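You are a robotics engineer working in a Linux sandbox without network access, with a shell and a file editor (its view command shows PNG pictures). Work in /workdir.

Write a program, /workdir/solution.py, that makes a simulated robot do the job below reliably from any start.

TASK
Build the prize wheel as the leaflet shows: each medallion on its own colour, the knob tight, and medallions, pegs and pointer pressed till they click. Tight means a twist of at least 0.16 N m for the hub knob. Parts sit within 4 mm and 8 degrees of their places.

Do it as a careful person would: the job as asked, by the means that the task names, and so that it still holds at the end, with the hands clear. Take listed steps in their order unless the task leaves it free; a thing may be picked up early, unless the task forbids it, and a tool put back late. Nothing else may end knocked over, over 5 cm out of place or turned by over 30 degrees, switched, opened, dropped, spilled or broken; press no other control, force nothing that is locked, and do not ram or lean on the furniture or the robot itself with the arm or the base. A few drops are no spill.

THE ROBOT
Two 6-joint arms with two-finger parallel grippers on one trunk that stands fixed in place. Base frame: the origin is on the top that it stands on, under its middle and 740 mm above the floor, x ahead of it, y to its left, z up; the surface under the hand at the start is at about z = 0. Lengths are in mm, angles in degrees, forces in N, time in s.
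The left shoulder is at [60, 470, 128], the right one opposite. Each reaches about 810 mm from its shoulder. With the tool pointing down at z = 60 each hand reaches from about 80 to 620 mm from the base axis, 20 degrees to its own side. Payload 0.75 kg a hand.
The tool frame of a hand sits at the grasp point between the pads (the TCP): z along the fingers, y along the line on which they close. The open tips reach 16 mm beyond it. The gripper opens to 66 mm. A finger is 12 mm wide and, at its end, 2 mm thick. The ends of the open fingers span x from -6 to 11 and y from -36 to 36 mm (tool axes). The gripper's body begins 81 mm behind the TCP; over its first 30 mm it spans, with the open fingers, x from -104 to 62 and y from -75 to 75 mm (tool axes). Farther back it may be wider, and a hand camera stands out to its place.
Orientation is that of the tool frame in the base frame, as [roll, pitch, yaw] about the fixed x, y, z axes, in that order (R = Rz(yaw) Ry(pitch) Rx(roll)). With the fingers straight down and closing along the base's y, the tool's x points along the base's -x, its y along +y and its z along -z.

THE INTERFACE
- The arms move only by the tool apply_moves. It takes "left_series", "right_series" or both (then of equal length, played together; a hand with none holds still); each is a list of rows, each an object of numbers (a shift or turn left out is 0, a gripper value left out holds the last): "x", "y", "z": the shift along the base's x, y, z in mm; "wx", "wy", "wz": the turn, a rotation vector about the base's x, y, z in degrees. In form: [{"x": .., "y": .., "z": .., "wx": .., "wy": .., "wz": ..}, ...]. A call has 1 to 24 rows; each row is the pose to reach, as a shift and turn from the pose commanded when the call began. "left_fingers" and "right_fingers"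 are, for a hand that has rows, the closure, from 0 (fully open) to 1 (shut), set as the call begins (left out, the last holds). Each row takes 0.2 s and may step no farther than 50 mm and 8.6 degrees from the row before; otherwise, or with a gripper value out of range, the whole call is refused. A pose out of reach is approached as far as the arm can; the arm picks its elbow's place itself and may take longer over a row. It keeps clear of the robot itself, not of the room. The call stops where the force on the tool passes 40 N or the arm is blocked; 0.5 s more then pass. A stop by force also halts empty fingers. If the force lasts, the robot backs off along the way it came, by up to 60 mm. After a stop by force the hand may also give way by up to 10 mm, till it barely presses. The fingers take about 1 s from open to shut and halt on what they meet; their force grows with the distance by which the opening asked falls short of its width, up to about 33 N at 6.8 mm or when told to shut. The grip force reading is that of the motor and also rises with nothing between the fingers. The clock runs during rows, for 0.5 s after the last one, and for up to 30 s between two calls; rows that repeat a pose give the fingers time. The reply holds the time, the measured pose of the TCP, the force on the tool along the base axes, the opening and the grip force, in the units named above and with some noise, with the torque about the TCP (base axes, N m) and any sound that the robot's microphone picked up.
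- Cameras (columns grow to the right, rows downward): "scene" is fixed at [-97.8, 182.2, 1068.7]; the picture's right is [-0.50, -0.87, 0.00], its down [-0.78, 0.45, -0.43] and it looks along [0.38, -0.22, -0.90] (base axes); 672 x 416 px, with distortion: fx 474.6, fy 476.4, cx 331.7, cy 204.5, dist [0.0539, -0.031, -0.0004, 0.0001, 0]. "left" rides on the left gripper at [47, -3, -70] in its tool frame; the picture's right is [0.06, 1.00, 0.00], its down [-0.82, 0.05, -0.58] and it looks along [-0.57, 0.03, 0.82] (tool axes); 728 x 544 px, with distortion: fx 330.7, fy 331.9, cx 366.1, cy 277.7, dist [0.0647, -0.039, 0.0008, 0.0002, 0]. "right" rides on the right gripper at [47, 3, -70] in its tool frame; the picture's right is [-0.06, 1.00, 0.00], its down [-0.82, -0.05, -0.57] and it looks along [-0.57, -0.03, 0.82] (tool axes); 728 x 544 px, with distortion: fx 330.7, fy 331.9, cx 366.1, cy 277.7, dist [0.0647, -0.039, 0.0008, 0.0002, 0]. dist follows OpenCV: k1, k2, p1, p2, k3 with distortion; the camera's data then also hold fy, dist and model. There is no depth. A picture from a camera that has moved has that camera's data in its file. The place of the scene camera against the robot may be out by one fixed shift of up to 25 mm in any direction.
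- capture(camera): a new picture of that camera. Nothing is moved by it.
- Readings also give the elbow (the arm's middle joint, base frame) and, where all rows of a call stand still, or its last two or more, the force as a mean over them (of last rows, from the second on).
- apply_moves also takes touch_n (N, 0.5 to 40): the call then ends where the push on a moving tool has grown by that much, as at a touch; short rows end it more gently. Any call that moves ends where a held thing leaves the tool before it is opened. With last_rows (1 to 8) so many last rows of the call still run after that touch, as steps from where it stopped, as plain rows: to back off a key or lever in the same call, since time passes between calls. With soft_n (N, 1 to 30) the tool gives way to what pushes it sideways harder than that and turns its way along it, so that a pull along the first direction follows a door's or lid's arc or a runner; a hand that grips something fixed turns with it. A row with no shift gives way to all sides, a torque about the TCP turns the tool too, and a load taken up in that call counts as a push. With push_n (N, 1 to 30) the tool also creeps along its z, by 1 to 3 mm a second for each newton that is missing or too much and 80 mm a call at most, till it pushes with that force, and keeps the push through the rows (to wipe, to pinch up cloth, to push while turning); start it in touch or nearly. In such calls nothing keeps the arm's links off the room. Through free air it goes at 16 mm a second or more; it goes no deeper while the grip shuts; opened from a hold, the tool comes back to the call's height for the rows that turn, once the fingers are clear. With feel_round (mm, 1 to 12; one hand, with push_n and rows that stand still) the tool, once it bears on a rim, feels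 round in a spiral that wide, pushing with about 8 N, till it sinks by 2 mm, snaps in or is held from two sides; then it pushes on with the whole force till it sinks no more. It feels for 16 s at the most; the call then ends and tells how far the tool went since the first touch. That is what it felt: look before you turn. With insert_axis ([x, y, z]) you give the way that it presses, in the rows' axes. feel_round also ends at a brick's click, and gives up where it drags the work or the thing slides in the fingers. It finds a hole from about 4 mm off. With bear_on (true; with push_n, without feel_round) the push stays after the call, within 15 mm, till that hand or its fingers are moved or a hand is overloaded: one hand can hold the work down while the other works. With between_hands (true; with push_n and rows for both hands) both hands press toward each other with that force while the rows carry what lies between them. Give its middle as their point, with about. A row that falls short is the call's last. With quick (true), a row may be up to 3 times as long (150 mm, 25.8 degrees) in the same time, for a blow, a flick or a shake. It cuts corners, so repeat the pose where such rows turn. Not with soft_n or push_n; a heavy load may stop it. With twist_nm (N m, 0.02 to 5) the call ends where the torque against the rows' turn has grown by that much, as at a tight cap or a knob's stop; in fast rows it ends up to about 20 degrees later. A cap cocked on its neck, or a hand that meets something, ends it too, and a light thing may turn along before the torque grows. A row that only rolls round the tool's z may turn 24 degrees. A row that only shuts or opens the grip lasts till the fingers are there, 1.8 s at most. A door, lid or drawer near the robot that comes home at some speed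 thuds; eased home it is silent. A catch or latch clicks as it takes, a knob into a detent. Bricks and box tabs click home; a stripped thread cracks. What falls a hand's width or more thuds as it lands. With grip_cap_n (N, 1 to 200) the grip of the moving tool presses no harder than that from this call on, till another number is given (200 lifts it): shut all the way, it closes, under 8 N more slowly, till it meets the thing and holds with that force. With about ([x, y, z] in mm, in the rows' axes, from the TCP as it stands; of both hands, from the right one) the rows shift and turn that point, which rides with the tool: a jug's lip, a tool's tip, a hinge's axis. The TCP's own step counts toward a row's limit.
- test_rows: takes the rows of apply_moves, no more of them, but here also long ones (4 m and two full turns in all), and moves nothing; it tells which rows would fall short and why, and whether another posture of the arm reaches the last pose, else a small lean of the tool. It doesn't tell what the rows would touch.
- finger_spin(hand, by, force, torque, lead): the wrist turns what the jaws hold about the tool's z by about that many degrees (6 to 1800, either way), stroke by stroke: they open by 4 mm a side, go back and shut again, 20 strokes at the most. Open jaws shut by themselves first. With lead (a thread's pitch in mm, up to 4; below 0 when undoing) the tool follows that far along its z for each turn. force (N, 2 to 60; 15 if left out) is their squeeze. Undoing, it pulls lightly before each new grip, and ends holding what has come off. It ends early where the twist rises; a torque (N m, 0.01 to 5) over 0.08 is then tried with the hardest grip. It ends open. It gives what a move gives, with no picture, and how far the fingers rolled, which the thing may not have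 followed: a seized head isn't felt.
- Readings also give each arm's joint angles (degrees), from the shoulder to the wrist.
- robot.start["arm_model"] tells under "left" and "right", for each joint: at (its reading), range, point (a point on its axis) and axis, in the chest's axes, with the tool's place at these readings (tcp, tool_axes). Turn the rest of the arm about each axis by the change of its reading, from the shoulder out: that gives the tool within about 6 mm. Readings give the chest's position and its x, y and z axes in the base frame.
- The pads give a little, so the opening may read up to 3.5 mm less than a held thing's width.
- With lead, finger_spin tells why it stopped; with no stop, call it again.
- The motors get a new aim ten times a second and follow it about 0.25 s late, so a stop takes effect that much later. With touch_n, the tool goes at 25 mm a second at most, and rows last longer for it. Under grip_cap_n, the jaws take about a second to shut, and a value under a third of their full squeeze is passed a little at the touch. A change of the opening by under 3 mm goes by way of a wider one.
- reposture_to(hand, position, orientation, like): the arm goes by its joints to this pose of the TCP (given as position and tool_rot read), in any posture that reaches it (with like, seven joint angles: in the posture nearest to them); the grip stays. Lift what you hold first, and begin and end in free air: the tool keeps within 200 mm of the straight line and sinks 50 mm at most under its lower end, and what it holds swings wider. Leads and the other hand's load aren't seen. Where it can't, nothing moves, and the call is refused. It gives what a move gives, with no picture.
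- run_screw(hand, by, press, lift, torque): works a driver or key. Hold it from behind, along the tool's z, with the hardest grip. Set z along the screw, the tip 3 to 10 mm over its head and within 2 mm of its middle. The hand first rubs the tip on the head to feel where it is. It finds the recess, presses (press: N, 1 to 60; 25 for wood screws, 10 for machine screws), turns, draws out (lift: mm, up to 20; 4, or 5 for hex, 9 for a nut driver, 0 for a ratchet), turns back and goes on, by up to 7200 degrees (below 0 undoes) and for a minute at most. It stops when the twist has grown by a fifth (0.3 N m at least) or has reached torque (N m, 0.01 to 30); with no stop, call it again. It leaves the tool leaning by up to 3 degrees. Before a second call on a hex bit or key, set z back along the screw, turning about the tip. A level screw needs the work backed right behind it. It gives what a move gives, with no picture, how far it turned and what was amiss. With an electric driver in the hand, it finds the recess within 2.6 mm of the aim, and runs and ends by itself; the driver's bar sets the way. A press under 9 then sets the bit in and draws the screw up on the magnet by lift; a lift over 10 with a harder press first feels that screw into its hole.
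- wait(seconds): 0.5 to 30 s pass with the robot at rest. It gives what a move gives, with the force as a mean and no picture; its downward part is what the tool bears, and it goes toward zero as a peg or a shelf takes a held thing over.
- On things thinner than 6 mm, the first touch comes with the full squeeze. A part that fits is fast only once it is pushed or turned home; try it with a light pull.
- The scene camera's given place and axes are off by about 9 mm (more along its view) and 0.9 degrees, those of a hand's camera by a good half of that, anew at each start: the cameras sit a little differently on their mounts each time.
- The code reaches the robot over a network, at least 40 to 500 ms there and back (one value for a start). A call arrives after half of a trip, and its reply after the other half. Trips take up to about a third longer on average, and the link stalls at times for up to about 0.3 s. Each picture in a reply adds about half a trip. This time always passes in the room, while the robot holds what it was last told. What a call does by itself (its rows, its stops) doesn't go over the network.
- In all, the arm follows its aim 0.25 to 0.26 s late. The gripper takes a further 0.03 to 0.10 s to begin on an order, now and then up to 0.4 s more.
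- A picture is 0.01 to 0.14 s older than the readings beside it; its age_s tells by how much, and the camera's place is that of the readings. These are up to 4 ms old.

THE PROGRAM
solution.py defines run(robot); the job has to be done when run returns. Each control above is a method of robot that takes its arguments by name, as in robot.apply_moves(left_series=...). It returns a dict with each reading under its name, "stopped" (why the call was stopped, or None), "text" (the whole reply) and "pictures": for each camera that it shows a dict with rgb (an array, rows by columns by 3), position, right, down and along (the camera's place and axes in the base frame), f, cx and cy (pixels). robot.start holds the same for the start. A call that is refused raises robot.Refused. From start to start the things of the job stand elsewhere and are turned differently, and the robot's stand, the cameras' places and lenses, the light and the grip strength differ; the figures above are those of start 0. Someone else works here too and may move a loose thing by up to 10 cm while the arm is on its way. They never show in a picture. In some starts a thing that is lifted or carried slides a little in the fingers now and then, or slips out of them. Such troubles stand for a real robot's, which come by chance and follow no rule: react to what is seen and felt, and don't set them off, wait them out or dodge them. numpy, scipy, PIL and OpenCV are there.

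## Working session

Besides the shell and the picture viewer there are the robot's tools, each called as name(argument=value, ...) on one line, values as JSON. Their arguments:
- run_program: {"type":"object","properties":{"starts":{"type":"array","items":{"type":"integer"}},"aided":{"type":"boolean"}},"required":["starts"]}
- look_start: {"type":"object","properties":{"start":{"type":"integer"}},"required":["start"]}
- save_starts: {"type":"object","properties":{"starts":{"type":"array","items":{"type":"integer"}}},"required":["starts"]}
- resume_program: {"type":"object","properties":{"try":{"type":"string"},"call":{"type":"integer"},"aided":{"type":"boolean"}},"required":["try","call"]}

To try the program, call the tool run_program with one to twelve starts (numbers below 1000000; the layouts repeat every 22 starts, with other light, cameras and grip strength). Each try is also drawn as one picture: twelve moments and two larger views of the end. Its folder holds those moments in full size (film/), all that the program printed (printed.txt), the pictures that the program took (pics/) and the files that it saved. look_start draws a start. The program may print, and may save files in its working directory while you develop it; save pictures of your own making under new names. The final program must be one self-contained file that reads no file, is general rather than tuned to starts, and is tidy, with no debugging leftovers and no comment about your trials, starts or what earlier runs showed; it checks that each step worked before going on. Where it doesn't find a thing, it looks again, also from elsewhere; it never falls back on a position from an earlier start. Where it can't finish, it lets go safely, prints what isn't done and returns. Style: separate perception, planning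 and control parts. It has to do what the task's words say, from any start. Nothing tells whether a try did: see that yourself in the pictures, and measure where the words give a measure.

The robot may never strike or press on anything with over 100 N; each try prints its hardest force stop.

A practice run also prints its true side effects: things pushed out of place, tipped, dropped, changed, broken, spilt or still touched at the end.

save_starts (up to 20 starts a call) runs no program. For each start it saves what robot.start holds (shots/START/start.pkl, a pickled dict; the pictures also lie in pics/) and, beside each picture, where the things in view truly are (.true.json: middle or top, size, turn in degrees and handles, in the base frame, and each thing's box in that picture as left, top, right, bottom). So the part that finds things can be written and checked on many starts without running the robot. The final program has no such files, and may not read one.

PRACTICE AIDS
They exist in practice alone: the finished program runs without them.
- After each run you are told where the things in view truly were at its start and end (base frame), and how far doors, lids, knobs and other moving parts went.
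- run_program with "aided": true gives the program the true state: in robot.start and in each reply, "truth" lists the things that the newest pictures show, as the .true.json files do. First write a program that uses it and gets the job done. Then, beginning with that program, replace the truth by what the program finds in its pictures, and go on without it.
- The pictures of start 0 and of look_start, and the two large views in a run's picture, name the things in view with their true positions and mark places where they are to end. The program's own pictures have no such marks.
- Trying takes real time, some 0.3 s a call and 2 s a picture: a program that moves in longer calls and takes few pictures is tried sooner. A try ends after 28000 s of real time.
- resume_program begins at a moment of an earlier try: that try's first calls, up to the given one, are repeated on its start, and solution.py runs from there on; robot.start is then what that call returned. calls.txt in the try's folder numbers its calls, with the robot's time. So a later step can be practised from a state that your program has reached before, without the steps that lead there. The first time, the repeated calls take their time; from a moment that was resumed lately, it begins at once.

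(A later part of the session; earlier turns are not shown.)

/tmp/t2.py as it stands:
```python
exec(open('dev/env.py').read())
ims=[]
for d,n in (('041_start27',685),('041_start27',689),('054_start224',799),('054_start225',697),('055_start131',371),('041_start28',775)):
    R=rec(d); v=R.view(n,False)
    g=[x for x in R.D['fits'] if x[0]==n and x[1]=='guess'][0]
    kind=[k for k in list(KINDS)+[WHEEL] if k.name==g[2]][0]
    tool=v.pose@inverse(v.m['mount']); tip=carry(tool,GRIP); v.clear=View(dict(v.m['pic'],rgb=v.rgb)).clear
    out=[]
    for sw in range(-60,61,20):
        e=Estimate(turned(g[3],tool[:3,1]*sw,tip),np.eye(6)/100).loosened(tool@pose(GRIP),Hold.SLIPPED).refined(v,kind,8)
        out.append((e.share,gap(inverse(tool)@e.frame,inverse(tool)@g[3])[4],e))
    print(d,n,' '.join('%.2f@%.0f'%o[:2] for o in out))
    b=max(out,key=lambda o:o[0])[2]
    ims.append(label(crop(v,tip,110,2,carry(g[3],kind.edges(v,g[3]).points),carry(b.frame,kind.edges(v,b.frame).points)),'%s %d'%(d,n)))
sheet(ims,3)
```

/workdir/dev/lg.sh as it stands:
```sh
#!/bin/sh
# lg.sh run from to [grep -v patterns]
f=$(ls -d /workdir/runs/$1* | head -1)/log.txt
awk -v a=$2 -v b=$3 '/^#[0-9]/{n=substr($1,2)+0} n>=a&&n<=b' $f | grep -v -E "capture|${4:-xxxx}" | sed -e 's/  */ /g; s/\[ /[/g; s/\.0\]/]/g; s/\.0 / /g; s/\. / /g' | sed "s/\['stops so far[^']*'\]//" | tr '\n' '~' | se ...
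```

```bash
cd /workdir; cat src/g_planning.py
```

```text
# =============================================================================================
# Planning, first part: paths and viewpoints.
# =============================================================================================

FINGER_BALLS = 144  # the first rows of `hand_body`


@lru_cache
def hand_body(opening):
    """Balls that stand for the fingers, the gripper with its cameras, and the wrist."""
    balls = []
    for back in (0, 4, 9, 15, 22, 30, 40, 52, 68):
        half, inner = 5 + .366 * min(back, 60), opening / 2 + .1 * back
        outer = opening / 2 + 2 + .455 * min(back, 60)
        section = [(x * half, inner) for x in (-1, -.5, 0, .5, 1)]
        section += [(x * (5 + .2 * back), outer) for x in (-1, 0, 1)]
        balls += [(PAD + x, y * side, TIP - back, back / 20) for x, y in section for side in (1, -1)]
    balls += [(*p, 7) for p in grid((-35, -10, 15), np.linspace(-72, 72, 7), -84)]
    balls += [(*p, 7) for p in grid((38, 59), np.linspace(-72, 72, 7), -84)]
    balls += [(*p, 7) for p in grid((-108, -72), (-25, 0, 25), -84)]
    balls += [(*p, 7) for p in grid((-108, 59), (-40, 0, 40), -125)]
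    return np.array(balls + [(47, 0, -72, 14), (0, 0, -150, 45), (0, 0, -200, 50)])


def line(start, goal, stride, turn=5.0):
    """Evenly spaced poses on the straight way from one pose to another."""
    way = gap(goal, start)
    count = int(np.ceil(max(length(way[:3]) / stride, length(way[3:]) / turn, 1)))
    return [pose(start[:3, 3] + way[:3] * share, rot(way[3:] * share) @ start[:3, :3])
            for share in np.arange(1, count + 1) / count]


def joint_line(linkage, start, goal, stride=42.0, turn=7.0):
    speeds = np.array([linkage.jacobian(joints) @ (goal - start)
                       for joints in np.linspace(start, goal, 3)])
    count = max(length(speeds[:, :3]).max() / stride, length(speeds[:, 3:]).max() / turn,
                np.abs(goal - start).max() / (1.7 * turn), 1)
    return list(np.linspace(start, goal, int(np.ceil(count)) + 1)[1:])


def raised(linkage, joints, height):
    """The joints with the tool at least so high, drawn back where the arm is too short."""
    tool = linkage.tool(joints)
    rise = max(height - tool[2, 3], 0)
    upright = linkage.solve(shifted(tool, UP * rise), 4)
    if upright is not None and np.abs(upright - joints).max() < 45:
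        return upright
    return joints - np.array([0, 1, .3, 0, 0, 0]) * rise / 11


def route(linkage, start, goal, space, body):
    """A path of joint angles that passes over the obstacles, no higher than it must."""
    def through(stops, *pace):
        return [joints for a, b in zip(stops, stops[1:]) if np.abs(a - b).max() > 1e-3
                for joints in joint_line(linkage, a, b, *pace)] or [goal]

    def spare(joints):
        tool = linkage.tool(joints)
        wanted = min(22, *(room - 2 + .2 * length(tool[:3, 3] - end) for end, room in ends))
        return space.clearance(tool, body) - wanted

    ends = [(tool[:3, 3], space.clearance(tool, body)) for tool in map(linkage.tool, (start, goal))]
    options = []
    for height in (0, 80, 110, 150, 200, 260):
        stops = [start, raised(linkage, start, height), raised(linkage, goal, height), goal]
        folded = np.r_[(start[0] + goal[0]) / 2, REST[1:5], (start[5] + goal[5]) / 2]
        for stops in [stops] + [stops[:2] + [folded] + stops[2:]] * (height > 150):
            options.append((min(map(spare, through(stops, 18))), through(stops)))
            if options[-1][0] >= 0:
                return options[-1][1]
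    return max(options, key=lambda option: option[0])[1]


def shortfall(value, wanted, scale):
    return (max(wanted - value, 0) / scale) ** 2


def excess(value, limit, scale):
    return shortfall(limit, value, scale)


def leeway(linkage, tool):
    """How far a commanded pose is from those that the robot refuses as too near its own foot."""
    balls = np.array([(x, y * side, z, radius) for side in (1, -1) for x, y, z, radius in (
        (3, 20, 5, 16), (0, 23, -49, 36), (0, 45, -114, 48), (50, 0, -80, 18), (-80, 0, -105, 30))])
    centres = carry(tool, balls[:, :3]) - linkage.shoulder
    aside, up = length(centres[:, :2]), centres[:, 2]
    return np.min(np.minimum(np.hypot(aside - 50, up + 71) - 64, np.hypot(aside, up) - 50) - balls[:, 3])


def strain(rig, tool):
    """How awkward a pose is: forearm rolled, hand spun far, wrist or elbow nearly straight, the
    arm far out or close to the trunk, or the hand close to the arm's foot."""
    linkage = rig.linkage
    joints = linkage.solve(tool, 6)
    if joints is None or joints[4] < 12:
        return np.inf
    reach = length((tool[:3, 3] - linkage.shoulder)[:2])
    ahead, aside, _ = -linkage.shoulder @ rot([0, 0, joints[0]])
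    cost = ((joints[3] / 120) ** 2 + (joints[5] / 350) ** 2 + shortfall(joints[4], 30, 20)
            + shortfall(joints[2], 45, 30) + excess(reach, 570, 150)
            + shortfall(np.hypot(aside, max(ahead - reach - 50, 0)), 150, 30))
    if reach < 260:
        cost += shortfall(leeway(linkage, linkage.tool(rig.order(joints))), 10, 5)
    return cost


def lifted(linkage, tool, height):
    """A pose so much higher, and drawn away from the arm's foot if that is near. It lies in the
    plane between the fingers, so that these neither hide nor brush what stays behind."""
    outward = (tool[:3, 3] - linkage.shoulder) * [1, 1, 0]
    shift = UP * height + unit(outward) * np.clip(165 - length(outward), 0, abs(height) / 2)
    return shifted(tool, shift - tool[:3, 1] * (shift @ tool[:3, 1]))


def vantages(rig, targets, space, distances, count, seed):
    """Random postures, well clear of everything, from which the camera sees some target."""
    chance, body, found = np.random.default_rng(seed), hand_body(WIDE_OPEN), []
    sight = rig.mount[:3, :3] @ unit(np.array([0, -.38, 1]))
    for target in chance.choice(targets, 8 * count):
        yaw = heading(target - rig.linkage.shoulder)
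        axes = (hand_axes(yaw, chance.uniform(-22, 28)) @ rot([chance.normal(0, 8), 0, 0])
                @ rot([0, 0, chance.normal(0, 45)]))
        reach = rig.mount[:3, 3] + sight * chance.uniform(*distances)
        tool = pose(target - axes @ reach, axes)
        wrist = carry(tool, [0, 0, -rig.linkage.hand]) - rig.linkage.shoulder
        if length(wrist[:2]) > 160 and strain(rig, tool) < .35 and space.clearance(tool, body) > 45:
            found.append(rig.linkage.solve(tool))
        if len(found) == count:
            break
    return found


def all_round(rig, spot, space, distances, seed):
    """Up to four postures that show a spot freely, from sides as different as can be."""
    postures, chosen = vantages(rig, [spot], space, distances, 60, seed), []
    sights = [unit((rig.linkage.tool(joints) @ rig.mount)[:3, 3] - spot) for joints in postures]
    hidden = [space.distance(spot + np.outer(range(15, 120, 8), sight)).min() < 4 for sight in sights]
    for _ in postures[:4]:
        alike = [max((sight @ sights[index] for index in chosen), default=sight[2]) for sight in sights]
        chosen.append(np.argmin(np.add(alike, np.multiply(hidden, .3))))
    return [postures[index] for index in chosen]


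def in_picture(camera, points):
    """Which points a hand camera at this pose has in view, past its open fingers."""
    x, y, depth = carry(inverse(camera), points).T
    x, y = np.abs(x) / np.maximum(depth, 1), y / np.maximum(depth, 1)
    return (y > -.68) & (y < .45) & np.where(y < -.3, x < .9, x < .3 + .25 * y)


def cover(rig, cells, space, seed):
    """Few postures whose pictures show each cell of the table twice, from near and apart."""
    postures = vantages(rig, cells, space, (200, 290), 250, seed)
    cameras = [rig.linkage.tool(joints) @ rig.mount for joints in postures]
    sights = np.array([camera[:3, 3] - cells for camera in cameras]).reshape(-1, len(cells), 3)
    useful = (length(sights) < 350) & (unit(sights)[..., 2] > .55)
    useful &= np.array([in_picture(camera, cells) for camera in cameras], bool).reshape(useful.shape)
    needed, chosen = np.full(len(cells), 2), []
    while postures and np.max(useful @ needed) > len(cells) / 60:
        best = np.argmax(useful @ needed)
        chosen.append(postures[best])
        needed = np.maximum(needed - useful[best], 0)
        useful &= ~(useful[best] & (np.sum(unit(sights) * unit(sights[best]), -1) > .96))
    return chosen


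def tour(start, postures):
    """The postures in an order that keeps the ways short."""
    left = list(postures)
    while left:
        start = left.pop(int(np.argmin([length(joints - start) for joints in left])))
        yield start


# =============================================================================================
# Planning, second part: grasps, and the way of a part to its seat.
# =============================================================================================

HOVER = 45  # how far above a grasp the hand first looks at the part
STANDOFF = 7  # how far above a seat's entry a part is lined up
STROKE = 300  # degrees that the hand turns the knob at a time
FORK = 42  # the opening with which the fingers pass over a medallion


class Key(NamedTuple):
    """How a hand holds a part. A twist to its two ends, or a shift aside from its usual pinch, is a
    makeshift that gets a lying peg out of a cramped spot."""
    side: str
    pitch: float
    spin: float
    twist: float
    aside: float

    def width(self, kind):
        return kind.height if self.twist else 2 * kind.radius

    def pinch(self, kind):
        return UP * (kind.height / 2 if self.twist else kind.pinch)


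@dataclass
class Grasp:
    """A pose of a hand at a part."""
    cost: float
    arm: object
    key: Key
    tool: np.ndarray
    opening: float


def brought(tool, frame, target, kind):
    """Where a tool goes when its part goes from a frame to a target; round parts aren't spun."""
    if kind is POINTER:
        return target @ inverse(frame) @ tool
    tilted = turned(tool, swing(frame[:3, 2], target[:3, 2]), frame[:3, 3])
    return shifted(tilted, target[:3, 3] - frame[:3, 3])


def lookout(tool, seat):
    """The pose from which the camera sees a seat past the part that `tool` would set in it."""
    above = shifted(tool, UP * (seat.entry + seat.lead + STANDOFF))
    return above @ pose((seat.kind.radius + 12) * np.array([-.5, 0, -1.3]))


def lowest(tool, opening):
    return carry(tool, hand_body(round(opening))[:16, :3])[:, 2].min()


def crowding(tool, width, space, wariness):
    """The cost of the neighbours' nearness to a hand at a part, and the opening that suits."""
    tips = grid([PAD - 5, PAD + 5], np.outer([1, -1], np.arange(-4, 12) + width / 2).ravel(), TIP)
    span = np.abs(tips[space.distance(carry(tool, tips)) < 0, 1]).min(initial=np.inf)  # to what is between them
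    options, room = [], space.clearance(tool, hand_body(round(width)), 4)
    for spare in (7, 13, 22):
        opening = round(min(width + spare, WIDE_OPEN))
        room = min(room, span - opening / 2 - 2, space.clearance(tool, hand_body(opening)[:FINGER_BALLS], 4))
        nearness = wariness * shortfall(room, 6, 4) + min(shortfall(room, 0, 1.2), 4)
        options.append((shortfall(spare, 22, 25) + nearness, opening))
    return min(options)


class Stop:
    """A pose in which a part rests or is seated, with the best grasp of each key there."""

    MAKESHIFTS = [(0, -8), (0, 8), (90, -4), (90, 0), (90, 4)]
    ATTITUDES = [(pitch, spin, twist, aside, hand_axes(spin, pitch) @ rot(UP * twist))
                 for twist, aside in [(0, 0), *MAKESHIFTS]
                 for pitch in ((-90, 90) if twist or aside else range(-180, 180, 10))
                 for spin in range(0, 360, 15)]

    def __init__(self, planner, frame, seat=None, wariness=1, offsets=(0,)):
        self.frame, self.seat, self.grasps = frame, seat, {}
        self.onward = 0 if seat else np.inf
        options = sorted(self.reachable(planner), key=lambda option: option[0])
        for (cost, arm, key, tool), across in itertools.product(options, offsets):
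            limit = self.grasps[key].cost if key in self.grasps else planner.limit * wariness
            cost, tool = cost + (across / 3.5) ** 2, shifted(tool, tool[:3, 1] * [across, across, 0])
            if cost < limit:
                above = lookout(tool, seat) if seat else lifted(arm.linkage, tool, HOVER)
                crowded, opening = crowding(tool, key.width(planner.kind), planner.space, wariness)
                cost += crowded + strain(arm.rig, above) / 2
                if cost < limit:
                    self.grasps[key] = Grasp(cost, arm, key, tool, opening)

    def reachable(self, planner):
        kind, seat = planner.kind, self.seat
        floor = carry(self.frame, kind.corners)[:, 2].min()
        for pitch, spin, twist, aside, axes in self.ATTITUDES:
            _, roll, steepness = -self.frame[2, :3] @ axes
            key, makeshift = Key("", pitch, spin * (kind is POINTER), twist, aside), twist / 180 + abs(aside) / 12
            if steepness < .6 or abs(roll) > .52 or seat and kind is KNOB and pitch or makeshift and kind is not PEG:
                continue
            tool = self.frame @ pose(key.pinch(kind), axes) @ pose([aside, 0, 0] - GRIP)
            tool = shifted(tool, UP * max(floor + 1.5 - lowest(tool, key.width(kind) + 7), 0))
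            cost = 1.5 * (1 - steepness) + makeshift
            cost += (50 if kind is PEG else 3) * roll ** 2  # the higher finger soon misses a thin peg
            if seat:
                cost = ((pitch - seat.lean) / 45) ** 2 + excess(abs(pitch), 30, 6)
            if kind is POINTER:
                cost += (wrap(spin - 180) / 400) ** 2
            for arm in planner.arms:
                total = cost + strain(arm.rig, tool) / 2 + planner.whim(arm, pitch, spin)
                if total < np.inf and seat and kind is KNOB:
                    total += shortfall(-arm.linkage.solve(tool)[5], 140, 60)
                yield total, arm, key._replace(side=arm.side), tool


@dataclass
class Leg:
    """One carry of a part: how it is taken, and how and where it is set down."""
    cost: float
    take: Grasp = None
    give: Grasp = None
    stop: Stop = None


class Planner:
    """Finds a part's way to a seat. Where no one grasp suits both ends, the part is set down
    between, to be grasped anew or by the other hand. After setbacks it tries other grasps."""

    def __init__(self, bench, arms, part, seats, hold, setbacks):
        self.bench, self.arms, self.part, self.seats, self.hold = bench, arms, part, seats, hold
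        self.kind, self.space = part.shape, bench.space([part])
        self.whims = np.random.default_rng(setbacks).uniform(0, .25 * min(setbacks, 6), (2, 60))
        self.limit = 6 + 4 * setbacks  # the cost of a grasp that is too awkward to try
        self.start = {hold.key: hold.grasp} if hold else self.origin(1.3 + setbacks / 2).grasps
        self.detour = (2 if self.kind is PEG else 1.3) - (.7 * setbacks if hold else 0)

    def origin(self, wariness):
        """The stop where the part is now. A lying peg rolls, so the hand may keep to one side of it."""
        frame = self.part.frame
        if self.kind is PEG and abs(frame[2, 2]) < .3:
            return Stop(self, frame @ level((0, 0, 0), heading(frame[2])), None, wariness, (0, 2, -2, 4, -4))
        return Stop(self, frame, None, wariness)

    def whim(self, arm, pitch, spin):
        return self.whims[self.arms.index(arm), [pitch // 10 + 18, spin // 15 + 36]].sum()

    @staticmethod
    def cheapest(grasps, stops):
        legs = (Leg(take.cost + stop.grasps[key].cost + stop.onward, take, stop.grasps[key], stop)
                for stop in stops for key, take in grasps.items() if key in stop.grasps)
        return min(legs, key=lambda leg: leg.cost, default=Leg(np.inf))

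    def goals(self):
        """The seats as stops, each with the turn of the wheel that it needs first."""
        wheel = self.bench.wheel
        present = wheel.frame
        goals = {Stop(self, seat.frame, seat): 0 for seat in self.seats}
        if self.bench.handles and self.seats[0].holder is wheel:
            for shoulder in self.bench.shoulders:
                facing = heading(carry(inverse(present), shoulder))
                turn, seat = min(((wrap(facing - heading(seat.place[:, 3])), seat) for seat in self.seats),
                                 key=lambda option: abs(option[0]))
                wheel.frame = present @ level((0, 0, 0), turn)
                self.space = self.bench.space([self.part])
                stop = Stop(self, seat.frame, seat)
                goals[stop], stop.onward = turn, .4
        wheel.frame = present
        self.space = self.bench.space([self.part])
        return goals

    def spots(self):
        """Free and level spots: one handy for each arm, and two for both."""
        spots = self.bench.floor(grid(range(110, 500, 15), range(-450, 260, 15)))
        spots = spots[(spots[:, 2] < 5) | (spots[:, 2] < 25) & (self.kind is not PEG)]
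        room = np.zeros(len(spots))
        for radius in range(0, 65, 5):
            free = room == radius
            ring = (spots[free, None] + spokes(16) * radius + 4 * UP).reshape(-1, 3)
            even = np.abs(self.space.distance(ring) - 4) < 1 + 99 * (radius > self.kind.radius + 12)
            room[free] += 5 * even.reshape(-1, 16).all(1)
        cramped = np.maximum(self.kind.radius + 40 - room, 0) ** 2 / 2
        reaches = length((spots[:, None] - self.bench.shoulders)[..., :2]).T
        aims = [*np.abs(reaches - 430), *(np.max(reaches.T + bias, 1) for bias in ((40, 0), (0, 40)))]
        return spots[sorted({np.argmin(aim + cramped) for aim in aims})]

    def stages(self):
        if self.kind is WHEEL:  # there is room for it only where it was taken
            return [Stop(self, self.part.frame)]
        poses = [(yaw, 0) for yaw in range(0, 360, 45 if self.kind is POINTER else 360)]
        if min((abs(key.pitch) for key in self.start), default=0) > 30:
            poses += [(yaw, 90) for yaw in range(0, 360, 30)]
        frames = [resting(self.kind, spot, *attitude) for spot in self.spots() for attitude in poses]
        return [Stop(self, frame) for frame in frames
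                if self.space.distance(carry(frame, self.kind.corners) + 2 * UP, 5).min() > 7]

    def next_leg(self):
        """The first carry of the cheapest way, and the turn of the wheel that it needs first."""
        goals = self.goals()
        leg = self.cheapest(self.start, goals)
        if leg.cost > self.detour + .2:
            stages = self.stages()
            for stage in stages * 3:
                stage.onward = max(self.detour, .1) + self.cheapest(stage.grasps, [*goals, *stages]).cost
            leg = self.cheapest(self.start, stages if self.detour < 0 else [*goals, *stages])
        if leg.cost < np.inf:
            return leg, goals.get(leg.stop, 0)
        if self.hold:
            return self.refuge(), 0
        raise Setback(f"no hand can take the {self.kind.name} to its seat")

    def refuge(self):
        """The carry that sets the held part down on a free spot, as nearly righted as may be."""
        options = [(give.cost + np.abs(wrap(np.subtract(give.key[1:], self.hold.key[1:]))).sum(), give, stage)
                   for stage in self.stages() for give in stage.grasps.values() if give.arm is self.hold.arm]
        return Leg(0, self.hold.grasp, *easiest(options, f"set the {self.kind.name} down"))


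def easiest(options, purpose):
    """The rest of the option that begins with the least cost."""
    cost, *rest = min(options, key=lambda option: option[0], default=[np.inf])
    if cost == np.inf:
        raise Setback(f"no hand can {purpose}")
    return rest


def wrench(arms, seat):
    """An arm, and the pose in which it holds the fitted knob with a whole stroke before it."""
    options = []
    for arm in arms:
        yaw = heading(seat.frame[:3, 3] - arm.linkage.shoulder) + STROKE / 2
        tool = pose(carry(seat.frame, UP * (KNOB.pinch + 1)), hand_axes(yaw)) @ pose(-GRIP)
        options.append((strain(arm.rig, shifted(tool, 25 * UP)), arm, tool))
    return easiest(options, "turn the knob")


def thumb(space, arms, seat):
    """An arm, and the pose in which its shut fingers rest on the middle of a fitted part."""
    options, top = [], carry(seat.frame, UP * seat.kind.height)
    for arm, lean in itertools.product(arms, range(0, 50, 10)):
        axes = hand_axes(heading(top - arm.linkage.shoulder), lean)
        tool = pose(top, axes) @ pose([-PAD - min(lean, 4), 0, -TIP])
        room = space.clearance(shifted(tool, 6 * UP), hand_body(0))
        cost = strain(arm.rig, shifted(tool, UP * HOVER)) + (lean / 45) ** 2 + shortfall(room, 5, 2)
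        options.append((cost, arm, tool))
    return easiest(options, f"press on the {seat.kind.name}")


def fork(bench, arms, turn):
    """An arm, a medallion's seat, the pose in the wheel's frame in which the open fingers
    straddle that medallion, and the share of a turn through which they can lead it."""
    options = []
    for arm, seat, spin, lean, share in itertools.product(arms, bench.handles, (0, 180), (0, 20),
                                                          (1, .6, .3)):
        axes = hand_axes(heading(seat.place[:, 3]) + spin, lean)
        place = seat.place @ pose(18 * UP, axes) @ pose(-GRIP)
        tools = [bench.wheel.frame @ level(UP * rise, angle) @ place for rise in (0, HOVER)
                 for angle in np.sign(turn) * np.linspace(-4, share * abs(turn) + 8, 9)]
        cost = max(strain(arm.rig, tool) for tool in tools)
        if cost < 3 and np.ptp([arm.linkage.solve(tool)[5] for tool in tools]) < 250:
            options.append((cost + .3 * (spin == 0) + 1 / share, arm, seat, place, share))
    return easiest(options, "turn the wheel")
```

```bash
cd /workdir; dev/lg.sh 061_start78 198 222 "xxxx" | cut -c1-260; grep -l "meet the robot" runs/*/log.txt | while read f; do echo $f $(grep -c "meet the robot" $f); done
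```

```text
#198 r 1 t 395.8 [443.2 -397.7 28.9] f [-3.8 -0.3 0.1] tq 0 op 10.6 
#199 r 4 {'fingers': 0.71} t 397.4 [445.1 -396.9 29.6] f [2.7 0.6 1] tq 0.02 op 18.6 
#200 r 4 t 398.8 [445.1 -396.3 74] f [0.1 0.3 -6.3] tq -0.08 op 18.6  miss [-0 0.2 -0.6] q [12 6 113 -3 48 -167.]
#201 r 24 t 404.2 [245.6 -515.3 231.7] f [5.5 -1 4.2] tq 0.06 op 18.6 
#202 r 3 t 405.3 [213.8 -516.1 244.1] f [4.1 -1.5 4.2] tq 0.08 op 18.6  miss [-0.6 -0.3 -0.9] q [-18 -37 119 -0 98 -18.]
 sight Plate doubt 3.5 m 157 sh 0.77 [-0.7 -1.6 -0.4 -0 0 -0.2]
 sight Plate doubt 75.3 m 157 sh 0.77 [-0.8 -1.9 -0.6 -0 0 -0.3]
 sight Plate doubt 3.5 m 101 sh 0.81 [-0.1 0.1 -0 0 0 0.2]
 sight Plate doubt 75.3 m 101 sh 0.81 [0.1 0.1 -0.1 0 0 0.3]
 sight Wheel doubt 3.5 m 168 sh 0.38 [-0.4 1.2 0 -0 0 0.2]
 sight Wheel doubt 171.2 m 169 sh 0.38 [-0.4 1.5 -0.1 -0 0 0.2]
 sight Plate doubt 3.5 m 173 sh 0.84 [0.1 -0.3 0.1 0 -0 -0.3]
 sight Plate doubt 75.3 m 173 sh 0.84 [0 -0.5 0.3 0 -0 -0.4]
 sight Leaflet doubt 3.5 m 132 sh 0.64 [1.1 0.2 0.7 0 0 0.2]
 sight Leaflet doubt 75.3 m 132 sh 0.65 [0.6 0 1.6 0.1 0.1 0.2]
 inspect [-33 -386 0.] 4
#205 r 19 {'fingers': 0.0} t 411.2 [-10.2 -358.7 145.9] f [0.7 1.2 4] tq 0.02 op 65.4  miss [0.4 0.3 -1.7] q [107 -36 138 9 88 -19.]
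#206 r 8 t 413.4 [-10.9 -359.9 145.5] f [-2 -0.2 -3] tq -0.09 op 65.4  settle [-0.3 -0.9 -2.1]
#208 r 5 {'fingers': 0.0} t 415 [-51.5 -378.2 111] f [6.2 -1.9 -2.7] tq 0.05 op 65.4 ["right hand out of reach, approached as far as the arm can: row 5 (row 5: the arm would meet the robot's body; short by 13 mm and 5 degrees)"] miss [10.4 6.5 4.3] q [156 -22 
#209 r 9 t 415.8 [-51.6 -378 111.1] f [6.3 -2.2 -2.3] tq 0.04 op 65.4 ["right hand out of reach, approached as far as the arm can: row 1 (row 1: the arm would meet the robot's body; short by 5 mm and 2 degrees)"]
#210 r 8 t 416.5 [-51.7 -377.9 111.2] f [4.8 -2.6 -2] tq 0.04 op 65.4 ["right hand out of reach, approached as far as the arm can: row 1 (row 1: the arm would meet the robot's body; short by 11 mm and 5 degrees)"]
#211 r 7 t 417.3 [-51.9 -377.8 111.2] f [5.3 -1.7 -1.3] tq 0.05 op 65.4 ["right hand out of reach, approached as far as the arm can: row 1 (row 1: the arm would meet the robot's body; short by 10 mm and 5 degrees)"]
#212 r 6 t 418 [-52 -377.8 111.3] f [5.5 -1.8 -1.4] tq 0.05 op 65.4 ["right hand out of reach, approached as far as the arm can: row 1 (row 1: the arm would meet the robot's body; short by 15 mm and 4 degrees)"]
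#213 r 5 t 418.8 [-52.1 -377.7 111.5] f [6.2 -1.4 -1.8] tq 0.03 op 65.4 ["right hand out of reach, approached as far as the arm can: row 1 (row 1: the arm would meet the robot's body; short by 9 mm and 5 degrees)"]
#214 r 4 t 419.5 [-52.3 -377.6 111.6] f [4.5 -1.1 0] tq 0.07 op 65.4 ["right hand out of reach, approached as far as the arm can: row 1 (row 1: the arm would meet the robot's body; short by 14 mm and 4 degrees)"]
#215 r 3 t 420.3 [-52.5 -377.7 111.6] f [4.3 -0.3 -0.1] tq 0.04 op 65.4 ["right hand out of reach, approached as far as the arm can: row 1 (row 1: the arm would meet the robot's body; short by 9 mm and 5 degrees)"]
#216 r 2 t 421 [-52.6 -377.7 111.6] f [4.4 -0.3 0.2] tq 0.09 op 65.4 ["right hand out of reach, approached as far as the arm can: row 1 (row 1: the arm would meet the robot's body; short by 13 mm and 4 degrees)"]
#217 r 1 t 421.8 [-52.7 -377.7 111.6] f [3.2 -0.3 -1] tq 0.05 op 65.4 ["right hand out of reach, approached as far as the arm can: row 1 (row 1: the arm would meet the robot's body; short by 11 mm and 4 degrees)"] settle [8.7 6.2 4.8]
#219 r 16 {'fingers': 0.0} t 422.7 [-52.8 -377.7 111.6] f [3.6 -0.3 0.2] tq 0.09 op 65.4 ["right hand out of reach, approached as far as the arm can: row 1 (row 1: the arm would meet the robot's body; short by 6 mm and 7 degrees)"]
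Traceback (most recent call last):
 File "solution.py", line 2792, in run
 main(job); print('DONE')
 



^^^^^
 File "solution.py", line 2823, in main
 last=one(last,frames); job.miss(last,last.middle); last=one(last)
 







^^^^^^^^^^^^^^^^^^
 File "solution.py", line 2292, in miss
 if not any(bench.adopt(self.inspect(lead), part.shape, lead) for lead in leads[:3] + [spot]):
 


^^^^^^^^^^^^^^^^^^^^^^^^^^^^^^^^^^^^^^^^^^^^^^^^^^^^^^^^^^^^^^^^^^^^^^^^^^^^^^^^^^
 File "solution.py", line 2292, in <genexpr>
 if not any(bench.adopt(self.inspect(lead), part.shape, lead) for lead in leads[:3] + [spot]):
 











^^^^^^
 File "solution.py", line 2272, in inspect
 return [arm.mask(view) for view in self.visit(arm, postures)]
 









^^^^^^^^^^^^^^^
 File "solution.py", line 2180, in visit
 self.reach(arm, arm.linkage.tool(joints), opening=WIDE_OPEN)
 









^^^^^^^^^^^^^^^^^^^^^^^^^^^^^^^^^^^^^^^^^^^^^^^^^^
 File "solution.py", line 2149, in reach
 self.travel(arm, arm.posture(tool), **options)
 










^^^^^^^^^^^^^^^^^^^^^^^^^^^^^^^^^^^
 File "solution.py", line 2141, in travel
 arm.travel(joints, self.bench.space(), **options)
 









^^^^^^^^^^^^^^^^^^^^^^^^^^^^^^^^^^^^^^^
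 File "solution.py", line 2048, in travel
 self.follow(route(self.linkage, self.joints, goal, space, body), **options)
 










^^^^^^^^^^^^^^^^^^^^^^^^^^^^^^^^^^^^^^^^^^^^^^^^^^^^^^^^^^^^^^^^
 File "solution.py", line 2014, in follow
 if self.play(orders[first:first + 24], **options):
 








^^^^^^^^^^^^^^^^^^^^^^^^^^^^^^^^^^^^^
 File "solution.py", line 2003, in play
 return self.play(orders[last + 1:], opening, **options)
 








^^^^^^^^^^^^^^^^^^^^^^^^^^^^^^^^^^^^^^^
 File "solution.py", line 1991, in play
 reply = self.robot.apply_moves(**options)
 File "solution.py", line 2714, in f
 t=time.time(); s.n+=1; r=getattr(s.r,k)(**a); s.t+=time.time()-t
 













^^^^^
 











^^
Refused: row 1 steps farther than a row can; nothing moved

CHECKPOINT 220 end real 642 cpu 98
runs/016_start0/log.txt 26
runs/035_start21/log.txt 17
runs/041_start43/log.txt 34
runs/052_start3/log.txt 1
runs/053_start120/log.txt 13
runs/053_start131/log.txt 40
runs/053_start142/log.txt 12
runs/053_start153/log.txt 20
runs/054_start241/log.txt 3
runs/056_start233/log.txt 1
runs/061_start78/log.txt 11
```

```bash
cd /workdir; grep -E "^#(205|208) " runs/061_start78/log.txt | cut -c1-400; grep -h "meet the robot" runs/054_start241/log.txt runs/056_start233/log.txt runs/052_start3/log.txt| cut -c1-330; grep -l test_rows dev/*.py; grep -l leeway dev/*.py; cat dev/t2.py; cat src/b_kinematics.py; ls runs/061_start78 runs/061_start78/pics | tail -20
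```

```text
#205 r 19 {'fingers': 0.0} t 411.2 [-10.2 -358.7 145.9] f [0.7 1.2 4.0] tq 0.02 op 65.4 
#208 r 5 {'fingers': 0.0} t 415.0 [-51.5 -378.2 111.0] f [6.2 -1.9 -2.7] tq 0.05 op 65.4 ["right hand out of reach, approached as far as the arm can: row 5 (row 5: the arm would meet the robot's body; short by 13.0 mm and 5.0 degrees)"]
#742 r 5  t 1447.9 [42.8 -346.4 33.7] f [1.2 1.6 2.9] tq -0.06 op 33.6 ["right hand out of reach, approached as far as the arm can: row 5 (row 5: the arm would meet the robot's body; short by 4.0 mm and 0.0 degrees)"]
#743 r 8  t 1449.0 [42.8 -347.8 29.5] f [-1.1 2.1 2.7] tq -0.13 op 33.6 ["right hand out of reach, approached as far as the arm can: row 2 (row 2: the arm would meet the robot's body; short by 5.0 mm and 0.0 degrees)"]
#744 r 6  t 1450.2 [43.1 -347.9 28.0] f [-2.7 5.2 -2.7] tq -0.13 op 33.6 ["right hand out of reach, approached as far as the arm can: row 2 (row 2: the arm would meet the robot's body; short by 4.0 mm and 0.0 degrees)"]
#285 r 22  t 542.0 [-102.5 -150.7 255.3] f [1.0 -2.2 -6.5] tq -0.06 op 66.0 ["right hand out of reach, approached as far as the arm can: row 3 (row 3: the arm would meet the robot's body; short by 34.0 mm and 4.0 degrees)"]
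#1066 r 16 {'fingers': 0.0} t 2160.4 [-115.3 -149.7 244.0] f [3.7 -8.7 -4.0] tq -0.06 op 65.9 ["right hand out of reach, approached as far as the arm can: row 2 (row 2: the arm would meet the robot's body; short by 14.0 mm and 0.0 degrees)"]
dev/x4.py
dev/x7.py
exec(open('dev/env.py').read()); exec(open('dev/ck.py').read())
job,n=load('054_start225',815); b=job.bench
print([(k.name,k.radius) for k in KINDS+[WHEEL]])
part=[p for p in b.parts if p.shape is PEG][0]; seats=b.due
T=b.tray.frame
f0=part.frame
def lay(x,y,yaw,z=4): return resting(PEG,carry(T,[x,y,z]),heading(T[:,0])+yaw,90)
for name,f in [('orig',f0),('rim',lay(0,-104,90)),('c2',lay(135,95,180)),('c3',lay(134,95,180)),('c4',lay(133,95,180)),('L12',lay(130,91,0)),('L12+2',lay(132,91,0)),('L12-2',lay(128,91,0)),('L12 touch',lay(135,91,0)),('corner',lay(125,105,90)),('outside',lay(0,-118,90,0))]:
    part.frame=f; b.disentangle(part); print(name,gap(part.frame,f)[:3])
    P=Planner(b,job.arms,part,seats,None,0); F={}
    for k,g in sorted(P.start.items(),key=lambda kg:kg[1].cost): F.setdefault((k.twist,abs(k.aside)),'%.1f@%d'%(g.cost,k.pitch))
    print('    ',F)
    for s in (0,1,2,4):
        t=time.time()
        try:
            l,turn=Planner(b,job.arms,part,seats,None,s).next_leg()
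            print('    ',s,'%.1f take %.1f'%(l.cost,l.take.cost),tuple(l.take.key),l.take.opening,'roll %.2f y %.0f'%(l.take.tool[2,1],carry(inverse(l.take.tool),part.middle)[1]),carry(inverse(T)@l.take.tool,GRIP).round(),'seat' if l.stop.seat else 'stage %.0f'%l.stop.frame[2,2],l.stop.frame[:3,3].round(),'%.1fs'%(time.time()-t))
        except Setback as e: print('    ',s,e)


def offset(frame, other):
    """The nudge that leads from a frame to another."""
    relative = inverse(frame) @ other
    return np.r_[relative[:3, 3], rotvec(relative)]


def transfer(source, target):
    """The matrix that turns a small nudge of one frame into that of a frame fixed to it."""
    relative = inverse(target) @ source
    axes = relative[:3, :3]
    lever = np.radians(np.cross(relative[:3, 3], axes.T).T)
    return np.block([[axes, lever], [np.zeros((3, 3)), axes]])


def grid(xs, ys, z=0.0):
    return np.stack(np.meshgrid(xs, ys, [z], indexing="ij"), -1).reshape(-1, 3)


def hand_axes(yaw, lean=0.0):
    """Tool axes with the fingers down, facing `yaw`, their tips leaning ahead by `lean`."""
    return rot([0, 0, yaw]) @ rot([0, 180 - lean, 0])


class Linkage:
    """Kinematics of one arm. Joint angles are signed alike for both arms."""

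    MOVING = [0, 1, 3, 4, 5, 6]

    def __init__(self, model, chest):
        points = np.array(model["point"])[self.MOVING]
        axes = np.array(model["axis"])[self.MOVING]
        upper, fore, hand = points[2] - points[1], points[4] - points[2], model["tcp"] - points[4]
        self.shoulder = points[1] + chest
        self.upper, self.fore, self.hand = length(np.array([upper, fore, hand]))
        self.signs = np.sign([axes[0, 2], 1, 1, axes[3] @ fore, 1, axes[5] @ hand])
        self.crank = swing(UP, upper) @ axes[1] - model["at"][1]
        self.low, self.high = np.array(model["range"])[self.MOVING].T

    def chain(self, joints):
        """The tool's pose, a point on each joint's axis, and those axes."""
        waist = rot([0, 0, joints[0]])
        elbow = self.shoulder + waist @ rot([0, joints[1] + self.crank, 0])[:, 2] * self.upper
        fore = waist @ rot([0, joints[1] + joints[2] - 90, 0]) @ rot([joints[3], 0, 0])
        wrist = elbow + fore[:, 0] * self.fore
        tool = fore @ rot([0, joints[4] + 90, 0]) @ rot([0, 0, joints[5]])
        points = np.array([self.shoulder, self.shoulder, elbow, wrist, wrist, wrist])
        axes = np.array([UP, waist[:, 1], waist[:, 1], fore[:, 0], fore[:, 1], tool[:, 2]])
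        return pose(wrist + tool[:, 2] * self.hand, tool), points, axes

    def tool(self, joints):
        return self.chain(joints)[0]

    def limbs(self, joints):
        """Corner points of solids about the upper arm, the forearm and the hand."""
        tool, points, _ = self.chain(joints)
        ends = [*points[1:4], carry(tool, [-10, 0, -60])]
        ball = lathe(*(polar(1, angle)[:2] for angle in range(-90, 91, 30)))
        return [np.vstack([a + radius * ball, b + radius * ball])
                for a, b, radius in zip(ends, ends[1:], (42, 50, 72))]

    def jacobian(self, joints):
        """The nudge of the tool for one degree of each joint."""
        tool, points, axes = self.chain(joints)
        shifts = np.radians(np.cross(axes, tool[:3, 3] - points))
        return np.hstack([shifts @ tool[:3, :3], axes @ tool[:3, :3]]).T

    def burden(self, joints):
        """How much the arm's weight loads each joint; about 1 in a middling posture."""
        tool, points, axes = self.chain(joints)
        shares = np.array([[0, 0, 1], [.3, .5, .2], [0, .75, .25], [0, 0, 1], [0, 0, 1], [0, 0, 1]])
        centres = shares @ np.array([points[2], points[3], tool[:3, 3]])
        return -np.cross(axes, centres - points)[:, 2] / 300

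    def solve(self, tool, margin=0.0):
        """Joint angles for a tool pose, so far inside their ranges, or None."""
        wrist = tool[:3, 3] - tool[:3, 2] * self.hand - self.shoulder
        span = length(wrist)
        if not 60 < span < self.upper + self.fore - 1 - margin:
            return None
        inner = np.arccos((self.upper ** 2 + span ** 2 - self.fore ** 2) / (2 * self.upper * span))
        outer = np.arccos((self.fore ** 2 + span ** 2 - self.upper ** 2) / (2 * self.fore * span))
        upper, fore = np.degrees(np.arccos(wrist[2] / span) + np.array([-inner, outer]))
        rest = rot([0, 90 - fore, 0]) @ rot([0, 0, -heading(wrist)]) @ tool[:3, :3]
        twist, spin = heading([-rest[2, 2], rest[1, 2]]), heading([-rest[0, 0], rest[0, 1]])
        bend = np.degrees(np.arccos(np.clip(rest[0, 2], -1, 1)))
        joints = np.array([heading(wrist), upper - self.crank, fore - upper + self.crank,
                           twist, bend, spin])
        inside = np.all((joints > self.low + margin) & (joints < self.high - margin))
        return joints if inside else None

    def sharpen(self, joints, tool):
        """Rough joint angles, mended so that they give the tool's pose."""
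        jacobian, miss = self.jacobian(joints), offset(self.tool(joints), tool)
        return joints + np.linalg.solve(jacobian.T @ jacobian + np.eye(6) / 100, jacobian.T @ miss)
189_right.json
189_right.png
192_right.json
192_right.png
202_right.json
202_right.png
214_right.json
214_right.png
217_right.json
217_right.png
230_right.json
230_right.png
239_scene.json
239_scene.png
240_scene.json
240_scene.png
243_right.json
243_right.png
254_right.json
254_right.png
```

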